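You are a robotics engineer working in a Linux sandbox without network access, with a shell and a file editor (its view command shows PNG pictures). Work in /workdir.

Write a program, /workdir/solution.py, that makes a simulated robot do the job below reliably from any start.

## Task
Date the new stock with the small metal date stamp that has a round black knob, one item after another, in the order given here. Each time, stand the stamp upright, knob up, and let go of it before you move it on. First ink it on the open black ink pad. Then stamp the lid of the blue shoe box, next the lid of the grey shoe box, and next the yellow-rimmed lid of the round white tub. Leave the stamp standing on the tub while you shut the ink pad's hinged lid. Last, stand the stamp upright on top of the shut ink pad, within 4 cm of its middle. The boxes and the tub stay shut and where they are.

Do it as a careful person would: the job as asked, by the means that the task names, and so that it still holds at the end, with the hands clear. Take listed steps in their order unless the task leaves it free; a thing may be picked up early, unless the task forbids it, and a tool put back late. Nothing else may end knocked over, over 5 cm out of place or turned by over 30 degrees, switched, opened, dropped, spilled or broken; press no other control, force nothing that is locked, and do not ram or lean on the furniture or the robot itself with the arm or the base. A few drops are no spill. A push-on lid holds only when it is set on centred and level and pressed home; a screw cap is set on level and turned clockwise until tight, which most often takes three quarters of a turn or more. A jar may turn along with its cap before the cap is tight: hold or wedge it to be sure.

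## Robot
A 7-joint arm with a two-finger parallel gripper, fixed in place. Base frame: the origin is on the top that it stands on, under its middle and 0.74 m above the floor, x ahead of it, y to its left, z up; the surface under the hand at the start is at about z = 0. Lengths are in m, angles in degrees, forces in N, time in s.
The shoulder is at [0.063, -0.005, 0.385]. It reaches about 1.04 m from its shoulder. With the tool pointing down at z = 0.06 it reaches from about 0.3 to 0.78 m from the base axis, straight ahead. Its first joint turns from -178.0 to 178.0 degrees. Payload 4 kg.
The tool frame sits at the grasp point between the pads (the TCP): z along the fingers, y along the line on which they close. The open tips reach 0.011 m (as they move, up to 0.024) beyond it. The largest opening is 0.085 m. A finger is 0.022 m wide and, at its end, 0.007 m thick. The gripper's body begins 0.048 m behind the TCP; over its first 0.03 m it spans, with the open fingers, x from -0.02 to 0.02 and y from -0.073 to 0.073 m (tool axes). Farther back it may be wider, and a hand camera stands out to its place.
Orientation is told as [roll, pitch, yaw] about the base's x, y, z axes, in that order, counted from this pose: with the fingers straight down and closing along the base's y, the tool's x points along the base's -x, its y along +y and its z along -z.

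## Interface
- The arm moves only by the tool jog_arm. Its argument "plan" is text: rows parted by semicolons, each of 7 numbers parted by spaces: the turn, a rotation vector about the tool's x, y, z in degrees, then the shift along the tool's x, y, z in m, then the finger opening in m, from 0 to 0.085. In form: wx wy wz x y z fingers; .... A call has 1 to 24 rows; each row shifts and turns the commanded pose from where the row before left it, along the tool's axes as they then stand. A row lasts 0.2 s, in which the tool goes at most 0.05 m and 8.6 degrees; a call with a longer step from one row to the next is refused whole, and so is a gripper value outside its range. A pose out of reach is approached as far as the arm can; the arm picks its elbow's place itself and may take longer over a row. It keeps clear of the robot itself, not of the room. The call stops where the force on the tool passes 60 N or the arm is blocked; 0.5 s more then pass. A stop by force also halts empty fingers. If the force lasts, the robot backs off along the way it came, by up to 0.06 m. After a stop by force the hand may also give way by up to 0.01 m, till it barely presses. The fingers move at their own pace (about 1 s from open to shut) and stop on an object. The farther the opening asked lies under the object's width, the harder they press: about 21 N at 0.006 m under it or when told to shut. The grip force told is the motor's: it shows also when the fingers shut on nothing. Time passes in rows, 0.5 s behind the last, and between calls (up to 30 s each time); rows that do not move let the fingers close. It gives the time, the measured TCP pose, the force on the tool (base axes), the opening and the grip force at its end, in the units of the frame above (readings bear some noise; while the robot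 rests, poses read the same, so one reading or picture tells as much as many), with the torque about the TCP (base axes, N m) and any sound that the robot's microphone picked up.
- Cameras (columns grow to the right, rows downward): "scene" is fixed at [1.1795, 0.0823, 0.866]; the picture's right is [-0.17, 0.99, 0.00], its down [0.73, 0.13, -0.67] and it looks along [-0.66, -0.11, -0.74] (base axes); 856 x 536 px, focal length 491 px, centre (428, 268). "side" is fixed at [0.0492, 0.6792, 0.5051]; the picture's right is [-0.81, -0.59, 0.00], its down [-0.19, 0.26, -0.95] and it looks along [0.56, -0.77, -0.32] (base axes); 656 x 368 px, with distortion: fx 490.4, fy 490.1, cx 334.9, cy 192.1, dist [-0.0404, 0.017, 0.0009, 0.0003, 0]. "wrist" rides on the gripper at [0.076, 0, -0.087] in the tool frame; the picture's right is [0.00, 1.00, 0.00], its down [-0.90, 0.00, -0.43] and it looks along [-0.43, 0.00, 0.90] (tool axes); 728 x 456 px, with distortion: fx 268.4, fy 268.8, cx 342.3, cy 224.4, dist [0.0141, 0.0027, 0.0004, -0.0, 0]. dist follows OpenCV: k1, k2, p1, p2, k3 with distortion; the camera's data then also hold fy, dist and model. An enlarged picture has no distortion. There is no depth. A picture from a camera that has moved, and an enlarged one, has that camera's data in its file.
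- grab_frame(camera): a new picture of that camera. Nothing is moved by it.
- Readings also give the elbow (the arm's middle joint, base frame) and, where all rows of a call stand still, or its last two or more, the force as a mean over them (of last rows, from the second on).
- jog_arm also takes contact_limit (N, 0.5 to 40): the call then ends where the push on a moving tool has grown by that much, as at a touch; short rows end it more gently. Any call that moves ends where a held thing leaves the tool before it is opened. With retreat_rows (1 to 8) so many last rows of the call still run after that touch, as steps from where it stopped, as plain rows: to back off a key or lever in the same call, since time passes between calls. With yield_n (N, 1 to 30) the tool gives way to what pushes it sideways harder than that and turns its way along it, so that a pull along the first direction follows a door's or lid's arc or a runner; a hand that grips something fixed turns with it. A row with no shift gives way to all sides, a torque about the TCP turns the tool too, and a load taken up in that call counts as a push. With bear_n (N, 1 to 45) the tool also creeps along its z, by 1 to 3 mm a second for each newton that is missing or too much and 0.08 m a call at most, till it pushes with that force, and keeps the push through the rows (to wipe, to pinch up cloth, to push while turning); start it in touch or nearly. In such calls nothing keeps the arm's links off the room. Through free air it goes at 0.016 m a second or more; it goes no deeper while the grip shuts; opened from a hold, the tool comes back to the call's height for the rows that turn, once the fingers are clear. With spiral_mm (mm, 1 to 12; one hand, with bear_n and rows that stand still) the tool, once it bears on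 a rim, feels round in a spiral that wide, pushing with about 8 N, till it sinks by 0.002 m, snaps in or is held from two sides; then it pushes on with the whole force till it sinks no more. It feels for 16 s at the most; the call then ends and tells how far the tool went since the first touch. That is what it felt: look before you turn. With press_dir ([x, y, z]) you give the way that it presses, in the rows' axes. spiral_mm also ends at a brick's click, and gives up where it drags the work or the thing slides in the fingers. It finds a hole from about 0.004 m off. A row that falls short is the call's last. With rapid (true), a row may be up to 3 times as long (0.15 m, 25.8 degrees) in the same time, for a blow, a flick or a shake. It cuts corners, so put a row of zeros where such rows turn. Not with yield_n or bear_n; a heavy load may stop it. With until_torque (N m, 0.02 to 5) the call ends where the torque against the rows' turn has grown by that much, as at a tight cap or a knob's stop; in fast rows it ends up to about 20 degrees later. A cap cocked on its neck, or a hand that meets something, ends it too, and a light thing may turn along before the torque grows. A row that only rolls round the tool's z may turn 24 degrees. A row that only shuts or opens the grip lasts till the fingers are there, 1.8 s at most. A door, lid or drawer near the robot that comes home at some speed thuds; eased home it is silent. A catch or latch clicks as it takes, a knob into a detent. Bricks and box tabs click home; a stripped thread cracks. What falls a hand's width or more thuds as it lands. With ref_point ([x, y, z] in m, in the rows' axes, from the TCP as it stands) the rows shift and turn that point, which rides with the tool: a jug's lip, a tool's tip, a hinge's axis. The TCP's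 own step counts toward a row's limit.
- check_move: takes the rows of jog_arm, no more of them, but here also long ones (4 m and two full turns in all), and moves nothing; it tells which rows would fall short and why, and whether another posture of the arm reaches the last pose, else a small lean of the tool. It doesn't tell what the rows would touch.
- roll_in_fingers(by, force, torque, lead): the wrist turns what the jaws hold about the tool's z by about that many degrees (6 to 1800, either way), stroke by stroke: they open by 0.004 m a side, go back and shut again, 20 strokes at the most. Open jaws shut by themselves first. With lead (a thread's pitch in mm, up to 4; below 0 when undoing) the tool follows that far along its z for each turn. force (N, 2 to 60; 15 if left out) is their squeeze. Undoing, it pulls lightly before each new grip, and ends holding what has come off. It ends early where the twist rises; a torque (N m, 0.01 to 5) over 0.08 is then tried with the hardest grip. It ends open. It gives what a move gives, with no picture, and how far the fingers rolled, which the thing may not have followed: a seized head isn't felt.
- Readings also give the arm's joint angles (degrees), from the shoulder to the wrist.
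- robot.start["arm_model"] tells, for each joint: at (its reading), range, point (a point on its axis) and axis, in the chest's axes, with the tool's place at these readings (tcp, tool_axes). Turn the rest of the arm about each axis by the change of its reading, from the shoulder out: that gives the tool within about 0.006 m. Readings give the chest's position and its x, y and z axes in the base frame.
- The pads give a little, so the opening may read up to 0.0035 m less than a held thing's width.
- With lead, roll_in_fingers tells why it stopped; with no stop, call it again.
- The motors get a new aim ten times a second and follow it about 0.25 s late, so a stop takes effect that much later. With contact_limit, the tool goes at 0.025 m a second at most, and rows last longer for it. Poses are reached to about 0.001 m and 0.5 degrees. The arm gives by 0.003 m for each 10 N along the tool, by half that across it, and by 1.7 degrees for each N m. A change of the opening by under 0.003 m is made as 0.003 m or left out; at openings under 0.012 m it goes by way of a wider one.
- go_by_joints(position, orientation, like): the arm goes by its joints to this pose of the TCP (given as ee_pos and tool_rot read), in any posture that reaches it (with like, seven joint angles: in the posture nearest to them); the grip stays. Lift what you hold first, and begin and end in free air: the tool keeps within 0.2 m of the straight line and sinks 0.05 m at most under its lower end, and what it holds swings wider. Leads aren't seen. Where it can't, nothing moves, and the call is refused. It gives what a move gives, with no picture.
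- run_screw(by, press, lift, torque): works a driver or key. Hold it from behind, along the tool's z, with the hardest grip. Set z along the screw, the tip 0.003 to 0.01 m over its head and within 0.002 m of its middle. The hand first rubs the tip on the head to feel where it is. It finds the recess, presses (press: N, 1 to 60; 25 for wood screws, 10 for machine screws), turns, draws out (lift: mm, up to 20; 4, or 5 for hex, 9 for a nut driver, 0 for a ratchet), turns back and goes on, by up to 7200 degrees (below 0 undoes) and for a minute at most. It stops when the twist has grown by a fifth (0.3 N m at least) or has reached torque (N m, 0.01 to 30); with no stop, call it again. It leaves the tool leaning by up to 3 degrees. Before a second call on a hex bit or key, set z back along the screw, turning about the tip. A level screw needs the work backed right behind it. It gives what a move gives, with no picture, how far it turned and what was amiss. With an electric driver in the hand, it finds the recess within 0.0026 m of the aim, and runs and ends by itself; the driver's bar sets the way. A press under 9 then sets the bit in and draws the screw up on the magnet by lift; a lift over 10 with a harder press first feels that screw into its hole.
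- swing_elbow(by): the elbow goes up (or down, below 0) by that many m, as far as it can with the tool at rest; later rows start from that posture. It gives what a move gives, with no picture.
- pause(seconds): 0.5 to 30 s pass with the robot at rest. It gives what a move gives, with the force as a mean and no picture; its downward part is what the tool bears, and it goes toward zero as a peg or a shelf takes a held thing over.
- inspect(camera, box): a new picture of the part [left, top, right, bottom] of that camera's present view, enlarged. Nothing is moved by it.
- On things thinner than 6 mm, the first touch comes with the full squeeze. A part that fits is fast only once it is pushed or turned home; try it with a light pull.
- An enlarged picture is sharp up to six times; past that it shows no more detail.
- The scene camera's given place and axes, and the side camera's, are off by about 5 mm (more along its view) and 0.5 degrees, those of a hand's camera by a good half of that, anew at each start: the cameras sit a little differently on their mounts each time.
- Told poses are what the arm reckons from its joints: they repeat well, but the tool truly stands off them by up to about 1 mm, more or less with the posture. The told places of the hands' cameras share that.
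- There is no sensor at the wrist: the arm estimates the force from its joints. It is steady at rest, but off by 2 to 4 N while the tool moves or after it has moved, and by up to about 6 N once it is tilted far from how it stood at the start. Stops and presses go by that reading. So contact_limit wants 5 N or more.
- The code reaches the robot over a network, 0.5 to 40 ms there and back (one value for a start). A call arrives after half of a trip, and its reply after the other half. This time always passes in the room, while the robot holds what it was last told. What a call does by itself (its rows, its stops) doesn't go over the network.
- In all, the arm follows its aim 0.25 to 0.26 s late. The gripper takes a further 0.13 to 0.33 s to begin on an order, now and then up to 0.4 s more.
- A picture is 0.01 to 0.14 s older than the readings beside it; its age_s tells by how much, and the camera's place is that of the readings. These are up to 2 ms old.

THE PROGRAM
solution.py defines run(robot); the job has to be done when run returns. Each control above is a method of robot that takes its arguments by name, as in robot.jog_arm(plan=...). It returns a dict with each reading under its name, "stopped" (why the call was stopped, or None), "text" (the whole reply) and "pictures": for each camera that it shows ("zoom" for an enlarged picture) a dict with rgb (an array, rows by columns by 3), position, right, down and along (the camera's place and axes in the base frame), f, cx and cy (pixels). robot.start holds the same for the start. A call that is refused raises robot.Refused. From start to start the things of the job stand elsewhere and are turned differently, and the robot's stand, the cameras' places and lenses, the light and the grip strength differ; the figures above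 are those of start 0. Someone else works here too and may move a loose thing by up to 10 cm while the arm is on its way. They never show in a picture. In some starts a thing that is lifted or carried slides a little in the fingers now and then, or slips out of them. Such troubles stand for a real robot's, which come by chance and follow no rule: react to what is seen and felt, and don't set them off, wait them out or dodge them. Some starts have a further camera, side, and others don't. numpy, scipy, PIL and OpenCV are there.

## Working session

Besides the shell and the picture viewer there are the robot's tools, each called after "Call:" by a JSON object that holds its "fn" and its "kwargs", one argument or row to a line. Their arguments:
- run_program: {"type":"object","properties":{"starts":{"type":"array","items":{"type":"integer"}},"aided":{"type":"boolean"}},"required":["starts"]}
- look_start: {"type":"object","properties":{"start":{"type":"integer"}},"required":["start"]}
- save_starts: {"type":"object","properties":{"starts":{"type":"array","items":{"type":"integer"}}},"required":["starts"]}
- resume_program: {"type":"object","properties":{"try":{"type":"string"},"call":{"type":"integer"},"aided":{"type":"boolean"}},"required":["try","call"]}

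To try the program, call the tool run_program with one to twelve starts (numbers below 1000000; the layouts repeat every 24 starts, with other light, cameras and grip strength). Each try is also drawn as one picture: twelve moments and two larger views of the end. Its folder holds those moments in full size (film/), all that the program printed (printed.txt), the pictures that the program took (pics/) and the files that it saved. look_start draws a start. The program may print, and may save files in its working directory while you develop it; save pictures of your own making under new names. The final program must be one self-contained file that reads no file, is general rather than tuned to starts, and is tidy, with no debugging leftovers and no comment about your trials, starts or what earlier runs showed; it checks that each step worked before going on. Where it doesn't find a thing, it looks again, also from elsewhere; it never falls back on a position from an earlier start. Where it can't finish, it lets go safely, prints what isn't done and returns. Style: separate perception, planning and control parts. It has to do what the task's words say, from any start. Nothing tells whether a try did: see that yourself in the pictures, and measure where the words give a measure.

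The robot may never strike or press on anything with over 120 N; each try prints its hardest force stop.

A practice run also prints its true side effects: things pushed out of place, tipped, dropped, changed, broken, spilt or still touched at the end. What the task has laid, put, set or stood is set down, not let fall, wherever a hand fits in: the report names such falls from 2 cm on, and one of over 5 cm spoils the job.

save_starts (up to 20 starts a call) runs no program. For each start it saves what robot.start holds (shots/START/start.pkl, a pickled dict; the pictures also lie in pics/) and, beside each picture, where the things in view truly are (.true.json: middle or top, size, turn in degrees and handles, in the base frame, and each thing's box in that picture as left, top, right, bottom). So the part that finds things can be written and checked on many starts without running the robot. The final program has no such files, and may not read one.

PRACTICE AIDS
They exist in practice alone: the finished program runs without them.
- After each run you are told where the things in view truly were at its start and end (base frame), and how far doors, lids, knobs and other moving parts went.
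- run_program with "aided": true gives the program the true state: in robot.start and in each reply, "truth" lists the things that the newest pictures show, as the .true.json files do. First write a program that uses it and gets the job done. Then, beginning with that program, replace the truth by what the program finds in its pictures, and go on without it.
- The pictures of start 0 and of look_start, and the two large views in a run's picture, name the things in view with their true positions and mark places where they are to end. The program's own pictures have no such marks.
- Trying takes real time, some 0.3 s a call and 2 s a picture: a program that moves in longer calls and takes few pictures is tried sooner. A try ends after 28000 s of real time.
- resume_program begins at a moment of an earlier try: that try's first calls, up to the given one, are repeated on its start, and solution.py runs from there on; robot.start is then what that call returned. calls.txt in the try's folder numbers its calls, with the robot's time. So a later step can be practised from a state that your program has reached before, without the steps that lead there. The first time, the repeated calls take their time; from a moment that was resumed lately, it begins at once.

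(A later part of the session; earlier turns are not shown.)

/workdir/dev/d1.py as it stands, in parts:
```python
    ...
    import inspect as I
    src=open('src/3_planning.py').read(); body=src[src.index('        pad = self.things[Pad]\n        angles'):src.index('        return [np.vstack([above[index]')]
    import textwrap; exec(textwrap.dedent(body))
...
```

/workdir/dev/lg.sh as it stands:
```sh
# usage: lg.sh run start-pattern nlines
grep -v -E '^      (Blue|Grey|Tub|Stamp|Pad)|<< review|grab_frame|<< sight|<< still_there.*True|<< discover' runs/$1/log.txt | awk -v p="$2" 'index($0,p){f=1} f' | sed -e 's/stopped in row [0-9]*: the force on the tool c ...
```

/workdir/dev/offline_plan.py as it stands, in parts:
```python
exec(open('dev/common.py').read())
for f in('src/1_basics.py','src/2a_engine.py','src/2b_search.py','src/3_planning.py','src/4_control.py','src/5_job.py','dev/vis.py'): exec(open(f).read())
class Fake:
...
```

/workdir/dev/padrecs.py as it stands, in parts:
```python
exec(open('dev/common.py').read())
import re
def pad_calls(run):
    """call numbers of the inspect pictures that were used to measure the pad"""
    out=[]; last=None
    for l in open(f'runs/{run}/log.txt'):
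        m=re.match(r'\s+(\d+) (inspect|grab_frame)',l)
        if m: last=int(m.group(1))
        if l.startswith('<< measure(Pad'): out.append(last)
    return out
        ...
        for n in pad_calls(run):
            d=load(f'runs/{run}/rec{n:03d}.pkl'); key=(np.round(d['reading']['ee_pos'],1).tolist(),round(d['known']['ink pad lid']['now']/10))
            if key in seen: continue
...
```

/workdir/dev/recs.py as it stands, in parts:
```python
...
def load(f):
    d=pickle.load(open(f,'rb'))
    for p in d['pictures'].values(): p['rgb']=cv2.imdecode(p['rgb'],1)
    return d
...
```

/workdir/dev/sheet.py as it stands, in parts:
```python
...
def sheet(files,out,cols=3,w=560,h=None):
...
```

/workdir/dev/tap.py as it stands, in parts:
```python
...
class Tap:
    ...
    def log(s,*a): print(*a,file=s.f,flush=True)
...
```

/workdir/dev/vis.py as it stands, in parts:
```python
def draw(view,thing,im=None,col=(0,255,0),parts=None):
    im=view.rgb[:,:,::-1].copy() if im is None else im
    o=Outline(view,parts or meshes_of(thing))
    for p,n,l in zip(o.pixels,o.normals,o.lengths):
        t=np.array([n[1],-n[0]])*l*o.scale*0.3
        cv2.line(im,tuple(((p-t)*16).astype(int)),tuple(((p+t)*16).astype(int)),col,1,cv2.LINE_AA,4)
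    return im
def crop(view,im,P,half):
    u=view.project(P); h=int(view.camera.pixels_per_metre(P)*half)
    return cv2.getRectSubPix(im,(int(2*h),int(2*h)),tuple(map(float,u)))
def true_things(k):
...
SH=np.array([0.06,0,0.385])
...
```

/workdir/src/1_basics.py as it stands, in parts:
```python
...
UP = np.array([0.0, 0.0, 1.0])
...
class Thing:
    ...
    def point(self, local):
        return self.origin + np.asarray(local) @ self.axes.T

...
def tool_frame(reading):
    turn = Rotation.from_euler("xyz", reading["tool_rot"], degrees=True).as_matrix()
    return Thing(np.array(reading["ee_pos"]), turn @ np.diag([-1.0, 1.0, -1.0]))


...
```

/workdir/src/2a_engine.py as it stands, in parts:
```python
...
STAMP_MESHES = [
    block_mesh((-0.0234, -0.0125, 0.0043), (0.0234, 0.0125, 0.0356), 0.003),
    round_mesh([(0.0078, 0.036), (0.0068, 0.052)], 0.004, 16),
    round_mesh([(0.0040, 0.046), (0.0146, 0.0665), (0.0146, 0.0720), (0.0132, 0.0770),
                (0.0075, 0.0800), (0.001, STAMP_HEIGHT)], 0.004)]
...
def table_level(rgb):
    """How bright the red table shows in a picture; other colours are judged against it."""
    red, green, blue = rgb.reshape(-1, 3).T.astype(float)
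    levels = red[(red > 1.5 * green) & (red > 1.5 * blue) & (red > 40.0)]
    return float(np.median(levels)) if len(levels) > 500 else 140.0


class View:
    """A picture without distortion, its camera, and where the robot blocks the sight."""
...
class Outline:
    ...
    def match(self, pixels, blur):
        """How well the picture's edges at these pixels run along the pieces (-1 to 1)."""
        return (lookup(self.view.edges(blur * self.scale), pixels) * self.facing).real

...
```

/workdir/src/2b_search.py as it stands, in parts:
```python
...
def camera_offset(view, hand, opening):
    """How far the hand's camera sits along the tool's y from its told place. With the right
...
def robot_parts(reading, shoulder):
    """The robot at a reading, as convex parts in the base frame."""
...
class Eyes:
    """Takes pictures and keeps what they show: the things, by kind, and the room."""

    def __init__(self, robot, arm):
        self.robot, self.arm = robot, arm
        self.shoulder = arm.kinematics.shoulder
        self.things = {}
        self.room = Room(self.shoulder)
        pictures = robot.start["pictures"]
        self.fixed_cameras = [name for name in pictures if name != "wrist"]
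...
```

View /workdir/dev/s.png

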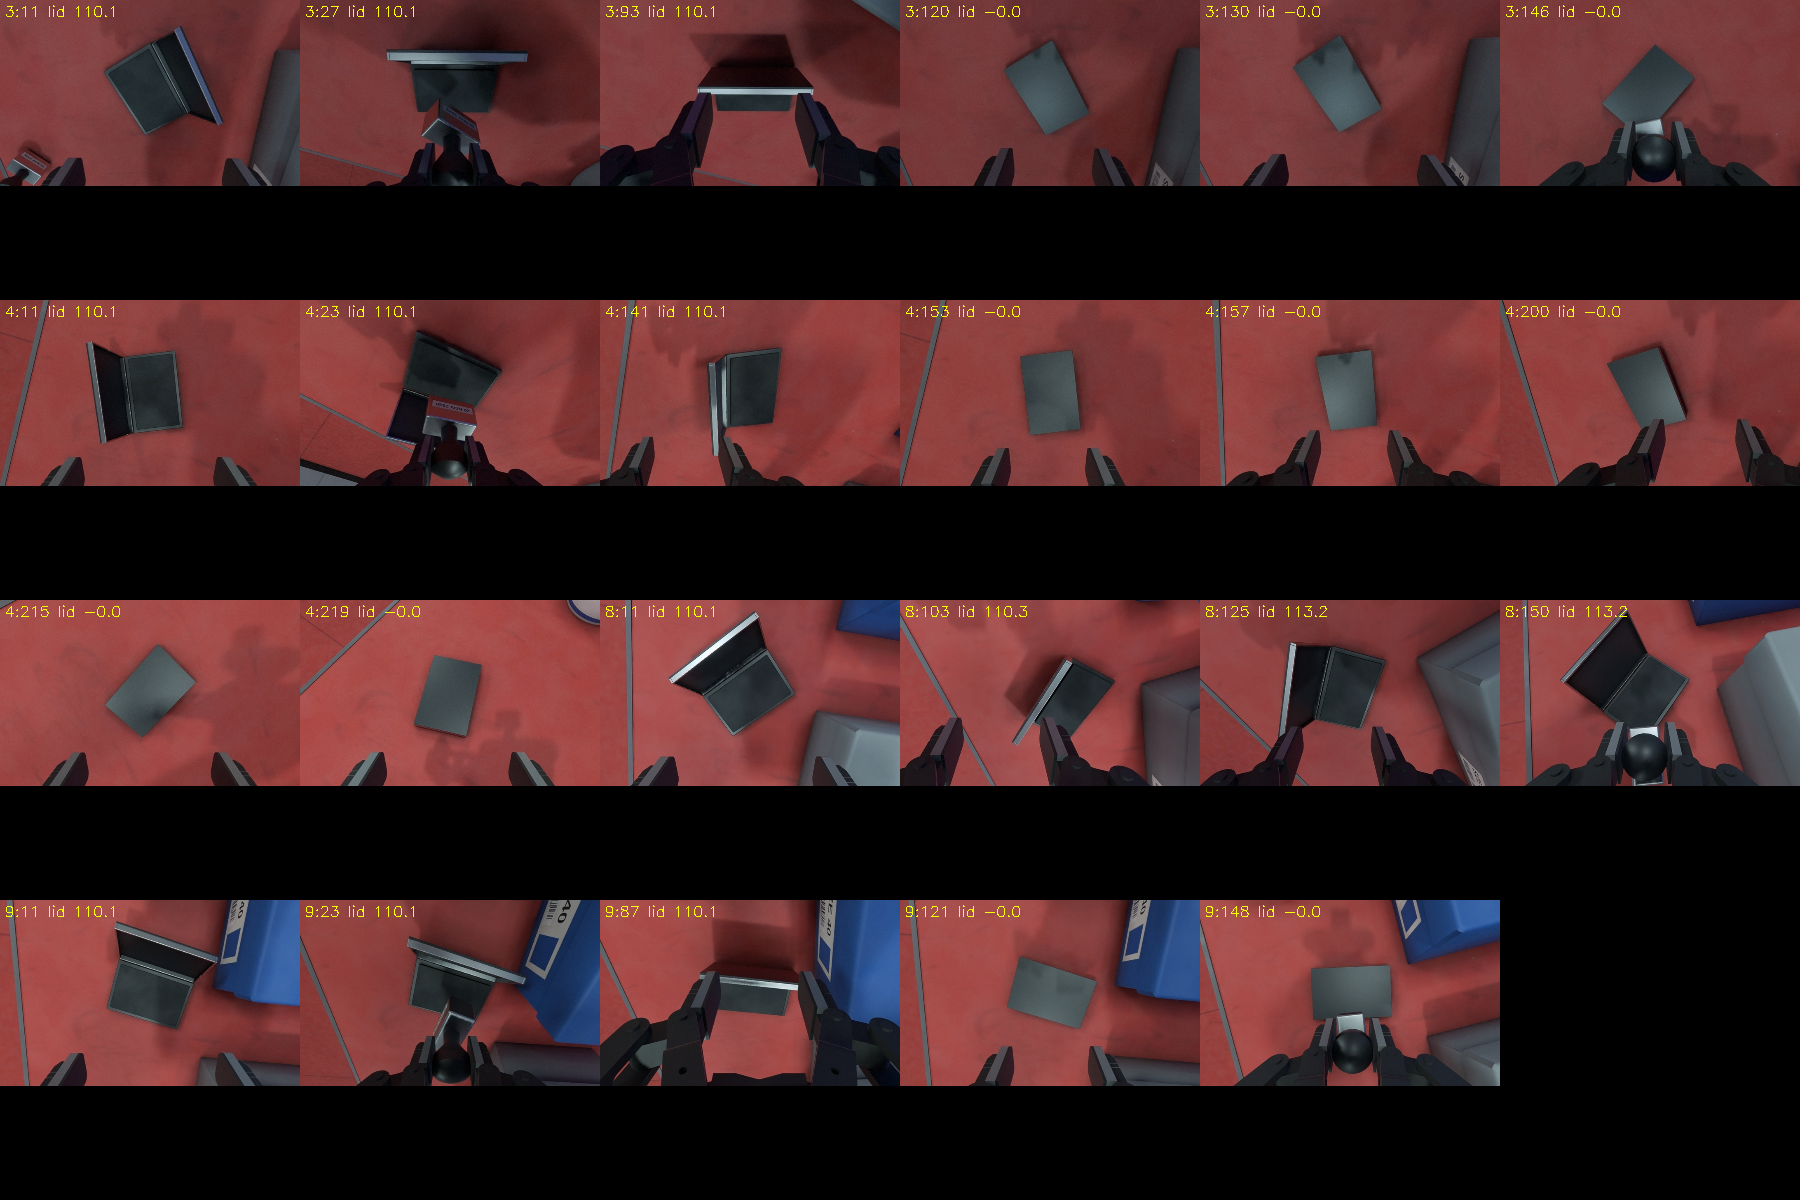

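```bash
cd /workdir; cat > dev/lib.py <<'EOF'
exec(open('dev/common.py').read())
for f in('src/1_basics.py','src/2a_engine.py','src/2b_search.py','src/3_planning.py','src/4_control.py','src/5_job.py','dev/vis.py'): exec(open(f).read())
import re
np.set_printoptions(precision=3,suppress=True,linewidth=200)
def calls_before(run,prefix):
    out=[]; last=None
    for l in open(f'runs/{run}/log.txt'):
        m=re.match(r'\s+(\d+) (inspect|grab_frame)',l)
        if m: last=int(m.group(1))
        if l.startswith(prefix): out.append(last)
    return out
_cal={}
def calib(run):
    if run not in _cal:
        offs=[0.]; lev=None
        for f in sorted(glob.glob(f'runs/{run}/rec*.pkl'))[:6]:
            d=load(f)
            if lev is None: lev={k:table_level(p['rgb']) for k,p in d['pictures'].items()}
            if 'wrist' in d['pictures'] and d['reading']['opening']>.08: offs.append(camera_offset(View(d['pictures']['wrist'],(),lev['wrist']),tool_frame(d['reading']),d['reading']['opening']))
        _cal[run]=np.median(offs),lev
    return _cal[run]
def rec_view(run,n,cam=None):
    d=load(f'runs/{run}/rec{n:03d}.pkl'); off,lev=calib(run); cam=cam or list(d['pictures'])[0]; name='wrist' if cam=='zoom' else cam
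    r=d['reading']; parts=robot_parts(r,SH); T=true_things(d['known'])
    if abs(r['opening']-.0294)<.004 and Stamp in T:
        st=T.pop(Stamp); fr=tool_frame(r); st=replace(st,origin=fr.origin-.07*UP); parts+=[st.point(m.vertices) for m in STAMP_MESHES]
    return View(d['pictures'][cam],parts,lev[name],off*tool_frame(r).axes[:,1]*(name=='wrist')),T,d
EOF
cat > dev/d3.py <<'EOF'
exec(open('dev/lib.py').read())
ims=[]
for run,n in(('008_start3',11),('008_start4',11),('008_start8',11),('008_start9',11),('008_start8',125),('008_start4',141)):
    v,T,d=rec_view(run,n); im=draw(v,T[Pad]); ims.append(cv2.convertScaleAbs(crop(v,im,T[Pad].point([0,.02,.02]),.095),alpha=1.6))
sheet(ims,'dev/s.png',3,620,620); print(d['known']['ink pad'],d['known']['ink pad lid'])
EOF
python dev/d3.py
```

```text
{'name': 'ink pad', 'centre': [0.663, 0.068, 0.007], 'size': [0.11, 0.072, 0.013], 'yaw': 24.0, 'tilt': 0, 'foot_top_z': [0.0, 0.013]} {'name': 'ink pad lid', 'centre': [0.641, 0.118, 0.04], 'moves': 'turns', 'axis': [-0.92, -0.4, 0.0], 'pivot': [0.648, 0.101, 0.008], 'now': 110.1, 'shut_open': [0.0, 180.0]}
```

View /workdir/dev/s.png

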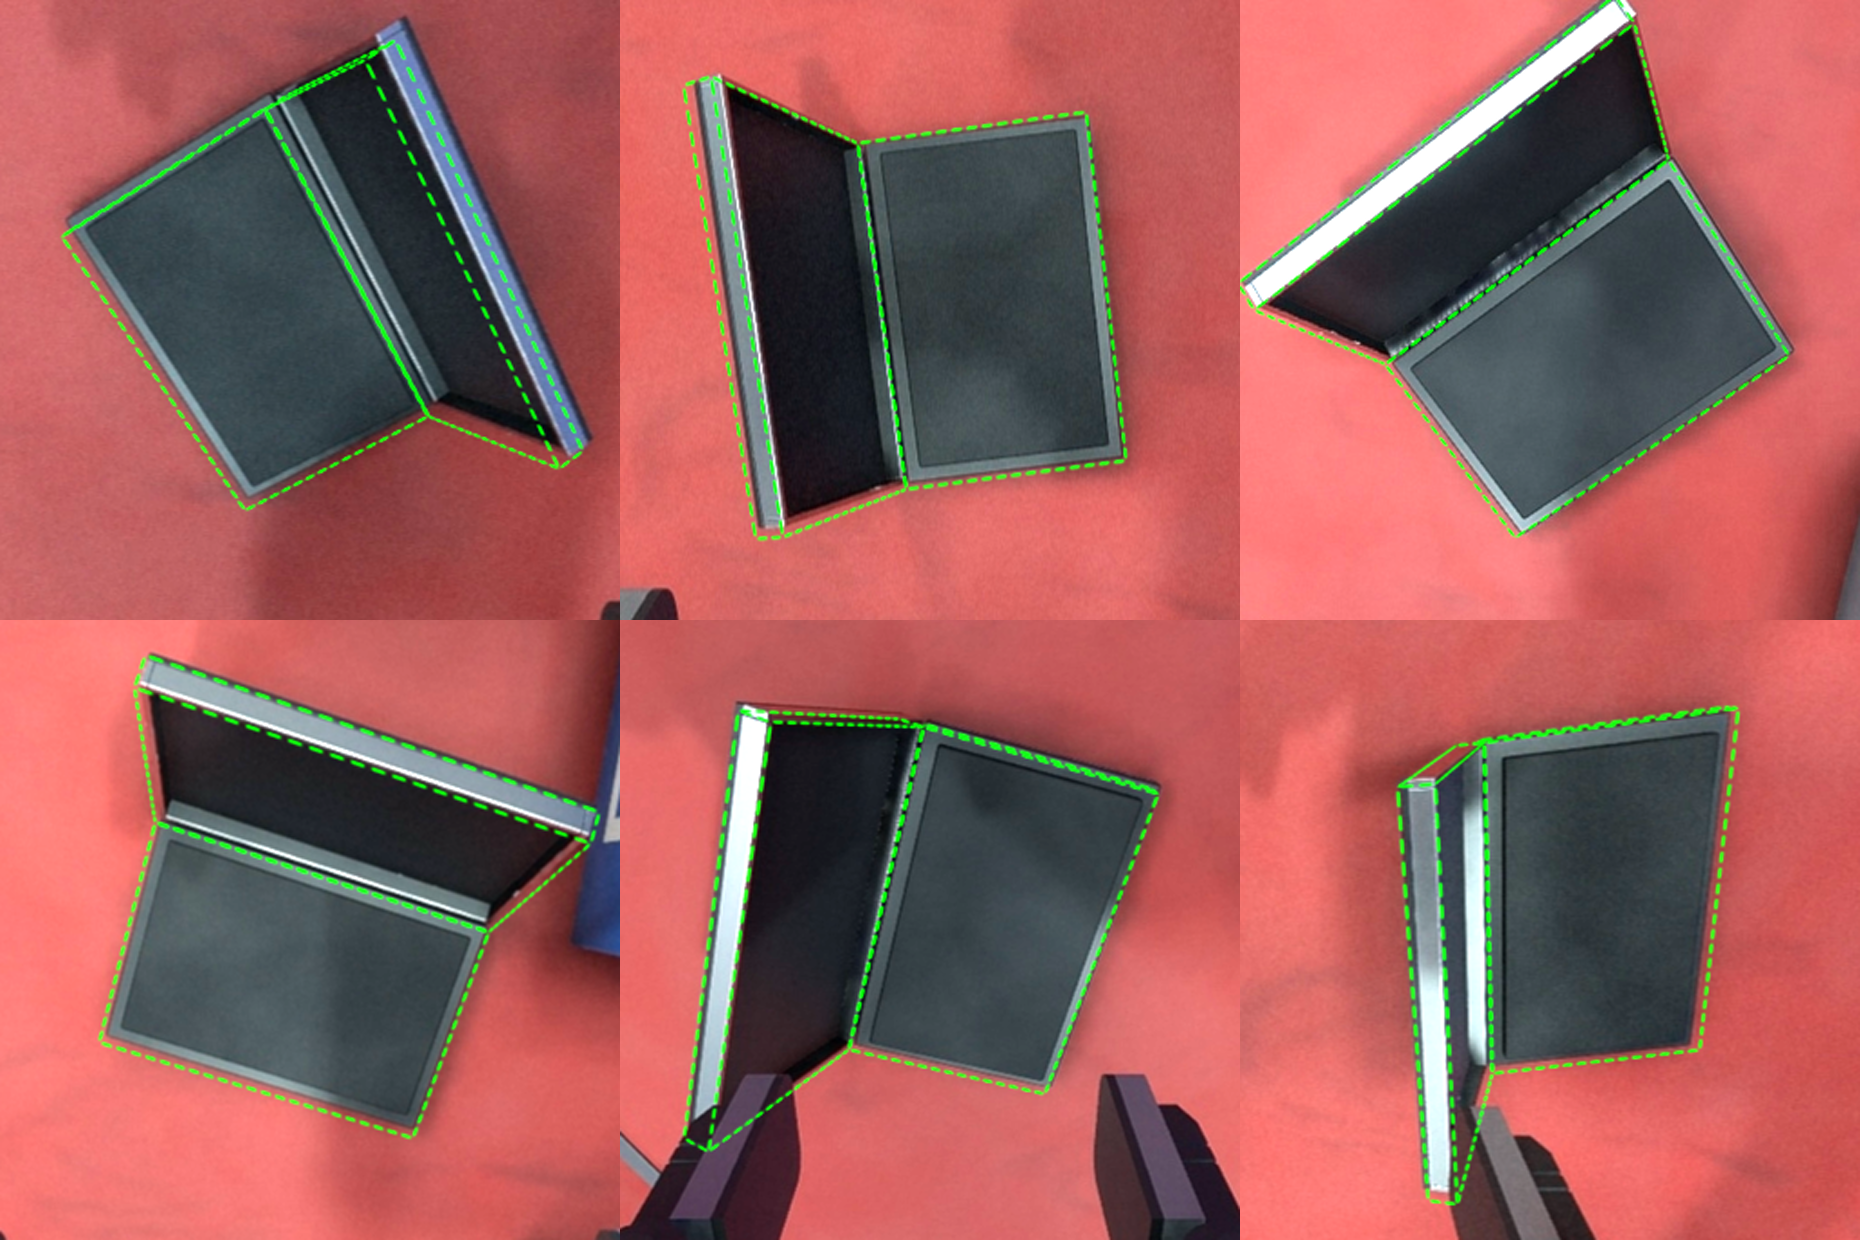

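```bash
cd /workdir; W=330; export W; bash dev/lg.sh 008_start3 "  139 " 12; echo; bash dev/lg.sh 008_start4 "  36 " 48; 
```

```text
   139 inspect {'camera': 'wrist','box': [229,95,458,324]}
<< measure(Stamp([0.879,0.107,0.111] yaw 39 tilt 0 dir -123)) -> [0.569,Stamp([0.879,0.108,0.111] yaw 39 tilt 0 dir -124 ERR [4,1,0] tyaw 40.0 ttilt 0)]  0.4s
   140 jog 178.8 [0.8604,0.0987,0.2153] [0.0,29.8,-152.6] 0.0524 [-6,63,-23,48,11,44,21] [2,-1,0]  
   141 jog 181.1 [0.879,0.1086,0.1809] [0.3,30.1,-152.4] 0.0524 [-4,68,-23,42,11,43,21] [2,-1,1]  
   142 jog 182.9 [0.8789,0.1086,0.1812] [0.3,30.1,-152.4] 0.0292 [-4,68,-23,42,11,43,21] [2,-1,1]  
<< take_stamp -> None  1.1s
>> put_stamp(Pad)
   144 jog 187.8 [0.4361,-0.0648,0.1254] [-0.1,30.2,-111.4] 0.0292 [-66,57,-50,118,24,26,77] [0,-1,0]  ['the upper arm leant on something,up to 24 N']
   145 swi 191.5 [0.4375,-0.0657,0.1251] [-0.2,30.1,-111.4] 0.0292 [-34,43,0,119,-53,38,150] [0,-1,0]  ['out of reach,approached as far as the arm can: row 1']
<< travel_for(..) -> [Move([0.457,-0.01,0.086,68.542,30.0] None True),[0.436,-0.064,0.126,68.542,30.0]]  0.1s
   146 inspect {'camera': 'wrist','box': [187,49,494,356]}
<< measure(Pad([0.457,-0.01,0.0] yaw -152 lid 0)) -> [0.538,Pad([0.455,-0.006,0.0] yaw -152 lid 1 ERR [1,1] tyaw -152.0 tlid -0.0)]  0.4s

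   36 jog 58.6 [0.6636,0.0649,0.083] [0.0,24.7,-113.9] 0.0519 [-13,59,-14,83,-22,33,91] [2,1,2]  
   37 jog 60.5 [0.6635,0.0649,0.083] [0.0,24.7,-113.9] 0.0295 [-13,59,-14,83,-22,33,91] [2,1,2]  
<< take_stamp -> None  1.6s
>> put_stamp(BlueBox)
   39 jog 63.7 [0.7392,-0.1731,0.2294] [-0.6,24.7,-167.8] 0.0 [-16,48,8,71,-29,44,51] [1,1,0] stopped in row 14: the held thing left the tool; the commanded pose is now the measured one ['heard: thud','stopped in row 14: the held thing left the tool; the commanded pose is now the measured one']
<< travel_for RAISED Setback('the stamp has left the fingers')
<< put_stamp RAISED Setback('the stamp has left the fingers')
>> recover()
   40 jog 65.2 [0.7393,-0.1732,0.2295] [-0.5,24.7,-167.8] 0.0519 [-16,48,8,71,-29,43,51] [1,0,0]  
   41 pau 67.2 [0.7393,-0.1732,0.2296] [-0.5,24.7,-167.8] 0.0519 [-16,48,8,71,-29,43,51] [1,0,0]  
   42 jog 68.6 [0.7143,-0.179,0.2839] [0.1,24.7,-167.5] 0.0519 [-17,42,9,73,-27,47,50] [1,0,0]  
<< recover -> None  0.0s
>> take_stamp(BlueBox)
>> find(Stamp([0.739,-0.173,0.159] yaw -22 tilt 1 dir -49))
   43 jog 69.9 [0.7143,-0.179,0.2839] [0.1,24.7,-167.5] 0.0848 [-17,42,9,73,-27,47,50] [1,0,-1]  
   45 jog 71.7 [0.664,-0.1536,0.3811] [-0.2,20.0,165.6] 0.0848 [0,31,25,74,-18,58,12] [2,-1,-1]  
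<< candidates(Stamp([0.739,-0.173,0.159] yaw -22 tilt 1 dir -49),[..,..,..],6) -> [[0.711,Stamp([0.729,-0.156,0.013] yaw -147 tilt 88 dir 123 ERR [-7,4,0] tyaw -148.0 ttilt 88)],[0.778,Stamp([0.736,-0.16,0.013] yaw -149 tilt 88 dir 121 ERR [1,1,0] tyaw -148.0 ttilt 88)],[0.323,Stamp([0.708,-0.123,0.013] yaw 34 tilt 88 dir -56 ER
>> examine(Stamp([0.729,-0.156,0.013] yaw -147 tilt 88 dir 123))
   50 jog 79.8 [0.6495,-0.0907,0.1243] [0.0,9.8,171.2] 0.0848 [1,51,18,86,-23,37,18] [0,-1,1]  
   51 inspect {'camera': 'wrist','box': [230,62,453,285]}
<< measure(Stamp([0.729,-0.156,0.013] yaw -147 tilt 88 dir 123)) -> [0.640,Stamp([0.736,-0.161,0.013] yaw -148 tilt 88 dir 122 ERR [1,-1,0] tyaw -148.0 ttilt 88)]  0.7s
<< examine -> [0.640,Stamp([0.736,-0.161,0.013] yaw -148 tilt 88 dir 122 ERR [1,-1,0] tyaw -148.0 ttilt 88)]  0.8s
<< find -> None  6.3s
   53 jog 82.2 [0.6496,-0.0907,0.1248] [0.0,9.8,171.2] 0.0519 [1,51,18,86,-23,37,18] [0,-1,1]  
   55 jog 87.4 [0.6798,-0.0702,0.122] [0.1,-20.1,-58.4] 0.0519 [3,54,2,81,26,38,100] [0,1,0]  
<< travel_for(..) -> Move([0.698,-0.1,0.028,121.608,-20.0] None False)  0.3s
   56 inspect {'camera': 'wrist','box': [234,92,450,307]}
<< measure(Stamp([0.736,-0.161,0.013] yaw -148 tilt 88 dir 122)) -> [0.611,Stamp([0.735,-0.16,0.013] yaw -148 tilt 88 dir 122 ERR [0,0,0] tyaw -148.0 ttilt 88)]  1.8s
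   57 jog 90.6 [0.6899,-0.0881,0.0661] [0.1,-20.1,-58.4] 0.0519 [2,60,3,78,27,34,100] [1,-1,-1]  
   58 jog 93.1 [0.6967,-0.0988,0.0277] [0.1,-20.2,-58.4] 0.0519 [1,65,4,76,26,31,100] [2,0,0]  
   59 jog 94.4 [0.6966,-0.0987,0.0279] [-0.1,-19.8,-58.3] 0.0295 [1,65,4,75,26,32,101] [2,2,-1]  
<< take_stamp -> None  8.5s
>> put_stamp(BlueBox)
   61 jog 98.8 [0.6963,-0.099,0.2325] [0.0,22.1,-121.9] 0.0295 [-24,51,-10,65,-16,60,84] [1,-1,0]  
   62 jog 103.5 [0.6822,-0.2571,0.2327] [0.1,68.1,170.0] 0.0295 [-69,72,-60,115,-3,-45,63] [1,2,0]  ['the upper arm leant on something,up to 31 N','hardest press of base,trunk or arm so far: 31 N']
   63 swi 106.3 [0.6805,-0.2611,0.2328] [0.2,68.2,169.7] 0.0295 [-43,52,-16,116,20,-51,8] [-1,4,1]  ['out of reach,approached as far as the arm can: row 1','the upper arm leant on something,up to 28 N','hardest press of base,trunk or arm so far: 31 N']
<< travel_for(..) -> [Move([0.809,-0.287,0.193,-10.856,68.0] None True),[0.68,-0.262,0.233,-10.856,68.0]]  0.1s
<< measure(BlueBox([0.821,-0.29,0.0] yaw 180)) -> [0.549,BlueBox([0.816,-0.292,0.0] yaw 180 ERR [-4,0] tyaw -180.0)]  0.2s
   66 jog 108.3 [0.8034,-0.2889,0.2119] [-0.4,67.7,168.6] 0.0295 [-37,61,-16,90,19,-35,4] [1,3,-1]  ['hardest press of base,trunk or arm so far: 31 N']
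<< travel_for([[0.804,-0.289,0.213,-10.856,68.0]]) -> [0.804,-0.289,0.213,-10.856,68.0]  0.0s
>> set_down([0.804,-0.289,0.193,-10.856,68.0])
   67 jog 110.4 [0.8042,-0.2892,0.1944] [-0.6,68.2,168.5] 0.0295 [-36,63,-16,90,19,-37,5] [1,2,2] TOUCH
   68 jog 111.8 [0.8033,-0.2891,0.1947] [0.7,68.1,169.7] 0.0519 [-36,63,-15,90,18,-38,5] [0,3,1]  ['hardest press of base,trunk or arm so far: 31 N']
   69 jog 113.5 [0.7125,-0.2716,0.2325] [-0.4,67.8,168.7] 0.0519 [-41,53,-15,109,19,-46,6] [0,3,1]  ['hardest press of base,trunk or arm so far: 31 N']
<< set_down -> None  0.0s
   70 inspect {'camera': 'wrist','box': [234,94,449,308]}
<< measure(Stamp([0.816,-0.292,0.12] yaw 79 tilt 1 dir 79)) -> [0.714,Stamp([0.814,-0.295,0.12] yaw 83 tilt 1 dir 83 ERR [-1,-1,0] tyaw 84.0 ttilt 0)]  0.8s
<< put_stamp -> True  1.1s
```

```bash
cd /workdir; W=330; export W; bash dev/lg.sh 008_start5 "  46 " 22; echo;  bash dev/lg.sh 008_start5 "  163 " 26; echo; bash dev/lg.sh 008_start8 "  38 " 26
```

```text
   46 jog 79.3 [0.8809,-0.1739,0.2296] [0.6,50.0,157.3] 0.0296 [12,63,43,70,-74,16,37] [0,0,-5]  
   47 swi 83.3 [0.8811,-0.1737,0.2299] [0.4,49.9,156.9] 0.0296 [0,58,17,69,16,7,-36] [0,0,-4]  ['out of reach,approached as far as the arm can: row 1']
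<< travel_for(..) -> [Move([0.978,-0.216,0.19,-23.255,50.0] None True),[0.88,-0.174,0.23,-23.255,50.0]]  0.1s
<< measure(BlueBox([0.978,-0.216,0.0] yaw -0)) -> [0.761,BlueBox([0.965,-0.219,0.0] yaw 0 ERR [-5,1] tyaw 180.0)]  0.2s
   50 jog 85.2 [0.9654,-0.2195,0.2097] [-0.4,50.0,156.6] 0.0296 [-9,72,5,37,15,23,-26] [0,0,-3]  
<< travel_for([[0.965,-0.219,0.21,-23.255,50.0]]) -> [0.965,-0.219,0.21,-23.255,50.0]  0.0s
>> set_down([0.965,-0.219,0.19,-23.255,50.0])
   51 jog 87.5 [0.9669,-0.2197,0.1898] [0.5,50.5,157.3] 0.0296 [-9,74,7,37,16,21,-28] [0,1,3]  
   52 jog 89.1 [0.9667,-0.2196,0.1897] [0.5,50.5,157.4] 0.052 [-8,74,7,37,15,21,-28] [2,1,-4]  
   53 jog 90.8 [0.8949,-0.1891,0.2445] [-0.2,50.2,156.9] 0.052 [-3,58,13,64,16,10,-32] [1,0,-3]  
<< set_down RAISED Setback('the hand was stopped on its way')
<< put_stamp RAISED Setback('the hand was stopped on its way')
>> recover()
   54 jog 92.1 [0.852,-0.1709,0.2839] [-0.2,50.2,156.9] 0.052 [0,50,16,76,16,8,-33] [0,0,-3]  
<< recover -> None  0.0s
>> take_stamp(BlueBox)
   57 jog 93.6 [0.8907,-0.1858,0.2469] [0.2,54.5,156.7] 0.052 [2,58,22,70,14,2,-36] [0,-1,-2]  
<< travel_for(..) -> Move([0.965,-0.219,0.19,-23.573,55.0] None False)  0.2s
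   58 inspect {'camera': 'wrist','box': [228,94,456,322]}
<< measure(Stamp([0.965,-0.219,0.12] yaw 173 tilt 0 dir 84)) -> [0.659,Stamp([0.965,-0.219,0.12] yaw 171 tilt 0 dir 82 ERR [-2,1,0] tyaw -5.0 ttilt 0)]  0.8s
   59 jog 95.8 [0.9343,-0.2069,0.213] [-0.2,54.9,155.8] 0.052 [-2,66,19,56,13,6,-36] [1,0,-4]  
   60 jog 98.1 [0.9651,-0.2184,0.1897] [0.5,55.2,156.8] 0.052 [-5,73,16,44,13,11,-34] [0,0,-3]  

   163 jog 227.9 [1.0479,0.0261,0.1806] [-0.1,65.0,-178.4] 0.052 [3,83,6,30,135,-3,-140] [2,-4,-4]  
   164 jog 229.7 [1.0478,0.0258,0.1807] [0.0,65.0,-178.4] 0.0292 [3,83,6,30,135,-3,-140] [2,-4,-4]  
<< take_stamp -> None  0.9s
>> put_stamp(Pad)
   166 jog 232.7 [0.9071,0.0382,0.2093] [0.1,64.7,-177.0] 0.0292 [-13,66,-30,79,161,29,-138] [1,-2,-2]  
   167 swi 234.0 [0.907,0.0385,0.2094] [0.2,64.7,-177.0] 0.0292 [-8,64,-19,79,167,27,-152] [1,-2,-3]  ['out of reach,approached as far as the arm can: row 1']
   168 jog 236.1 [0.7382,0.0529,0.21] [0.1,65.2,-175.0] 0.0292 [-21,60,-37,115,169,55,-143] [2,-2,-3]  
   169 swi 237.6 [0.7381,0.0528,0.2097] [0.2,65.1,-175.1] 0.0292 [-9,54,-18,115,175,53,-162] [2,-3,-3]  ['out of reach,approached as far as the arm can: row 1']
   170 jog 240.2 [0.6801,0.0651,0.1338] [0.3,64.7,-173.7] 0.0292 [-36,90,-61,122,175,74,-110] [2,-2,-3] stopped in row 5: the arm was blocked (upper arm on something outside); the commanded pose is now the measured one ['out of reach,approached as far as the arm can: row 5 (row 5: joint 5 at its end (1 is at the shoulder); short
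<< travel_for RAISED Setback('the hand was stopped on its way')
<< put_stamp RAISED Setback('the hand was stopped on its way')
>> recover()
   171 jog 242.5 [0.6792,0.0662,0.1747] [0.3,64.7,-173.6] 0.0292 [-36,85,-65,124,169,74,-109] [1,-2,-4]  ['stops so far: 1']
<< recover -> None  0.0s
>> put_stamp(Pad)
   172 chk would fall short: row 1 (row 1: joint 5 at its end (1 is at the shoulder); short by 0.004 m and 0.0 degrees; another posture of the arm reaches the last pose)
   173 chk would fall short: row 2 (row 2: joint 5 at its end (1 is at the shoulder); short by 0.004 m and 0.0 degrees; another posture of the arm reaches the last pose)
   174 chk would fall short: row 3 (row 3: joint 5 at its end (1 is at the shoulder); short by 0.004 m and 0.0 degrees; another posture of the arm reaches the last pose)
   176 jog 243.9 [0.6054,0.0518,0.2051] [-0.5,65.1,-175.0] 0.0292 [-38,83,-66,138,168,86,-112] [2,-2,-2]  ['the upper arm leant on something,up to 21 N','stops so far: 1']
   177 swi 246.4 [0.6057,0.0501,0.2057] [-0.2,65.0,-174.9] 0.0292 [-15,57,-27,139,175,78,-157] [1,-3,-3]  ['out of reach,approached as far as the arm can: row 1','the upper arm leant on something,up to 10 N','stops so far: 1']
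<< travel_for(..) -> [Move([0.842,0.073,0.086,5.339,65.0] None True),[0.605,0.051,0.206,5.339,65.0]]  0.0s
   178 inspect {'camera': 'wrist','box': [256,120,426,290]}
<< measure(Pad([0.842,0.073,0.0] yaw -154 lid 0)) -> [0.779,Pad([0.841,0.073,0.0] yaw -155 lid 0 ERR [-5,0] tyaw 26.0 tlid -0.0)]  0.3s
   180 jog 249.3 [0.606,0.0506,0.2062] [-0.1,26.1,-174.5] 0.0292 [19,34,20,112,130,-15,-133] [0,-1,-1]  ['stops so far: 1']
   181 jog 252.0 [0.6545,0.055,0.206] [-0.1,12.8,-175.1] 0.0292 [28,46,40,87,140,-48,-150] [-1,0,-2]  ['stops so far: 1']
   182 swi 253.9 [0.6545,0.0547,0.2061] [0.0,12.8,-175.1] 0.0292 [12,42,11,86,168,-40,-171] [-1,-1,0]  ['out of reach,approached as far as the arm can: row 1','stops so far: 1']

   38 inspect {'camera': 'wrist','box': [230,96,456,322]}
<< measure(Stamp([0.614,0.08,0.013] yaw -155 tilt 0 dir -58)) -> [0.755,Stamp([0.615,0.079,0.013] yaw -156 tilt 0 dir -59 ERR [2,0,-1] tyaw -157.0 ttilt 0)]  1.0s
<< put_stamp -> True  1.5s
>> take_stamp(BlueBox)
   41 jog 55.3 [0.5816,0.0525,0.1726] [-0.2,24.9,-141.9] 0.0524 [-19,40,-22,110,-12,14,53] [2,0,3]  
   42 swi 56.8 [0.582,0.053,0.1728] [-0.2,24.9,-141.9] 0.0524 [-15,38,-15,110,-28,15,69] [2,-1,1]  ['out of reach,approached as far as the arm can: row 1']
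<< travel_for(..) -> Move([0.615,0.079,0.083,38.157,25.0] None False)  0.4s
   43 inspect {'camera': 'wrist','box': [229,95,456,323]}
<< measure(Stamp([0.615,0.079,0.013] yaw -156 tilt 0 dir -59)) -> [0.692,Stamp([0.614,0.079,0.013] yaw -157 tilt 0 dir -61 ERR [1,0,-1] tyaw -157.0 ttilt 0)]  0.8s
   44 jog 59.0 [0.6012,0.0684,0.1195] [-0.2,24.9,-141.9] 0.0524 [-13,47,-17,108,-28,9,69] [2,2,1]  
   45 jog 61.5 [0.6143,0.0787,0.0828] [0.1,25.4,-141.8] 0.0524 [-13,53,-19,106,-28,4,69] [2,0,2]  
   46 jog 63.0 [0.6141,0.0787,0.0828] [0.1,25.4,-141.8] 0.0296 [-13,53,-19,106,-28,4,69] [2,0,2]  
<< take_stamp -> None  1.5s
>> put_stamp(BlueBox)
>> go_home()
   47 jog 71.4 [0.6147,0.0796,0.3001] [0.1,25.4,-141.8] 0.0296 [-2,27,-2,98,-25,37,56] [2,2,-1]  
   48 jog 73.3 [0.4759,0.0602,0.3806] [-0.2,25.1,-141.9] 0.0296 [-6,5,-1,112,-23,46,56] [3,2,1]  
   49 go_ 76.9 [0.4752,0.0602,0.38] [-0.1,20.0,-171.5] 0.0296 [6,4,-2,111,0,45,1] [3,1,2]  
<< go_home -> None  0.0s
<< travel_for RAISED Setback('there is no way to reach it')
<< put_stamp RAISED Setback('there is no way to reach it')
>> recover()
   50 jog 79.2 [0.4755,0.0602,0.4194] [-0.1,20.0,-171.5] 0.0296 [6,2,-2,106,0,52,1] [4,-1,0]  
<< recover -> None  0.0s
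>> put_stamp(BlueBox)
   52 jog 83.0 [0.8257,-0.1136,0.2304] [0.2,25.0,171.5] 0.0296 [-6,56,6,55,-7,45,4] [2,2,0]  
```

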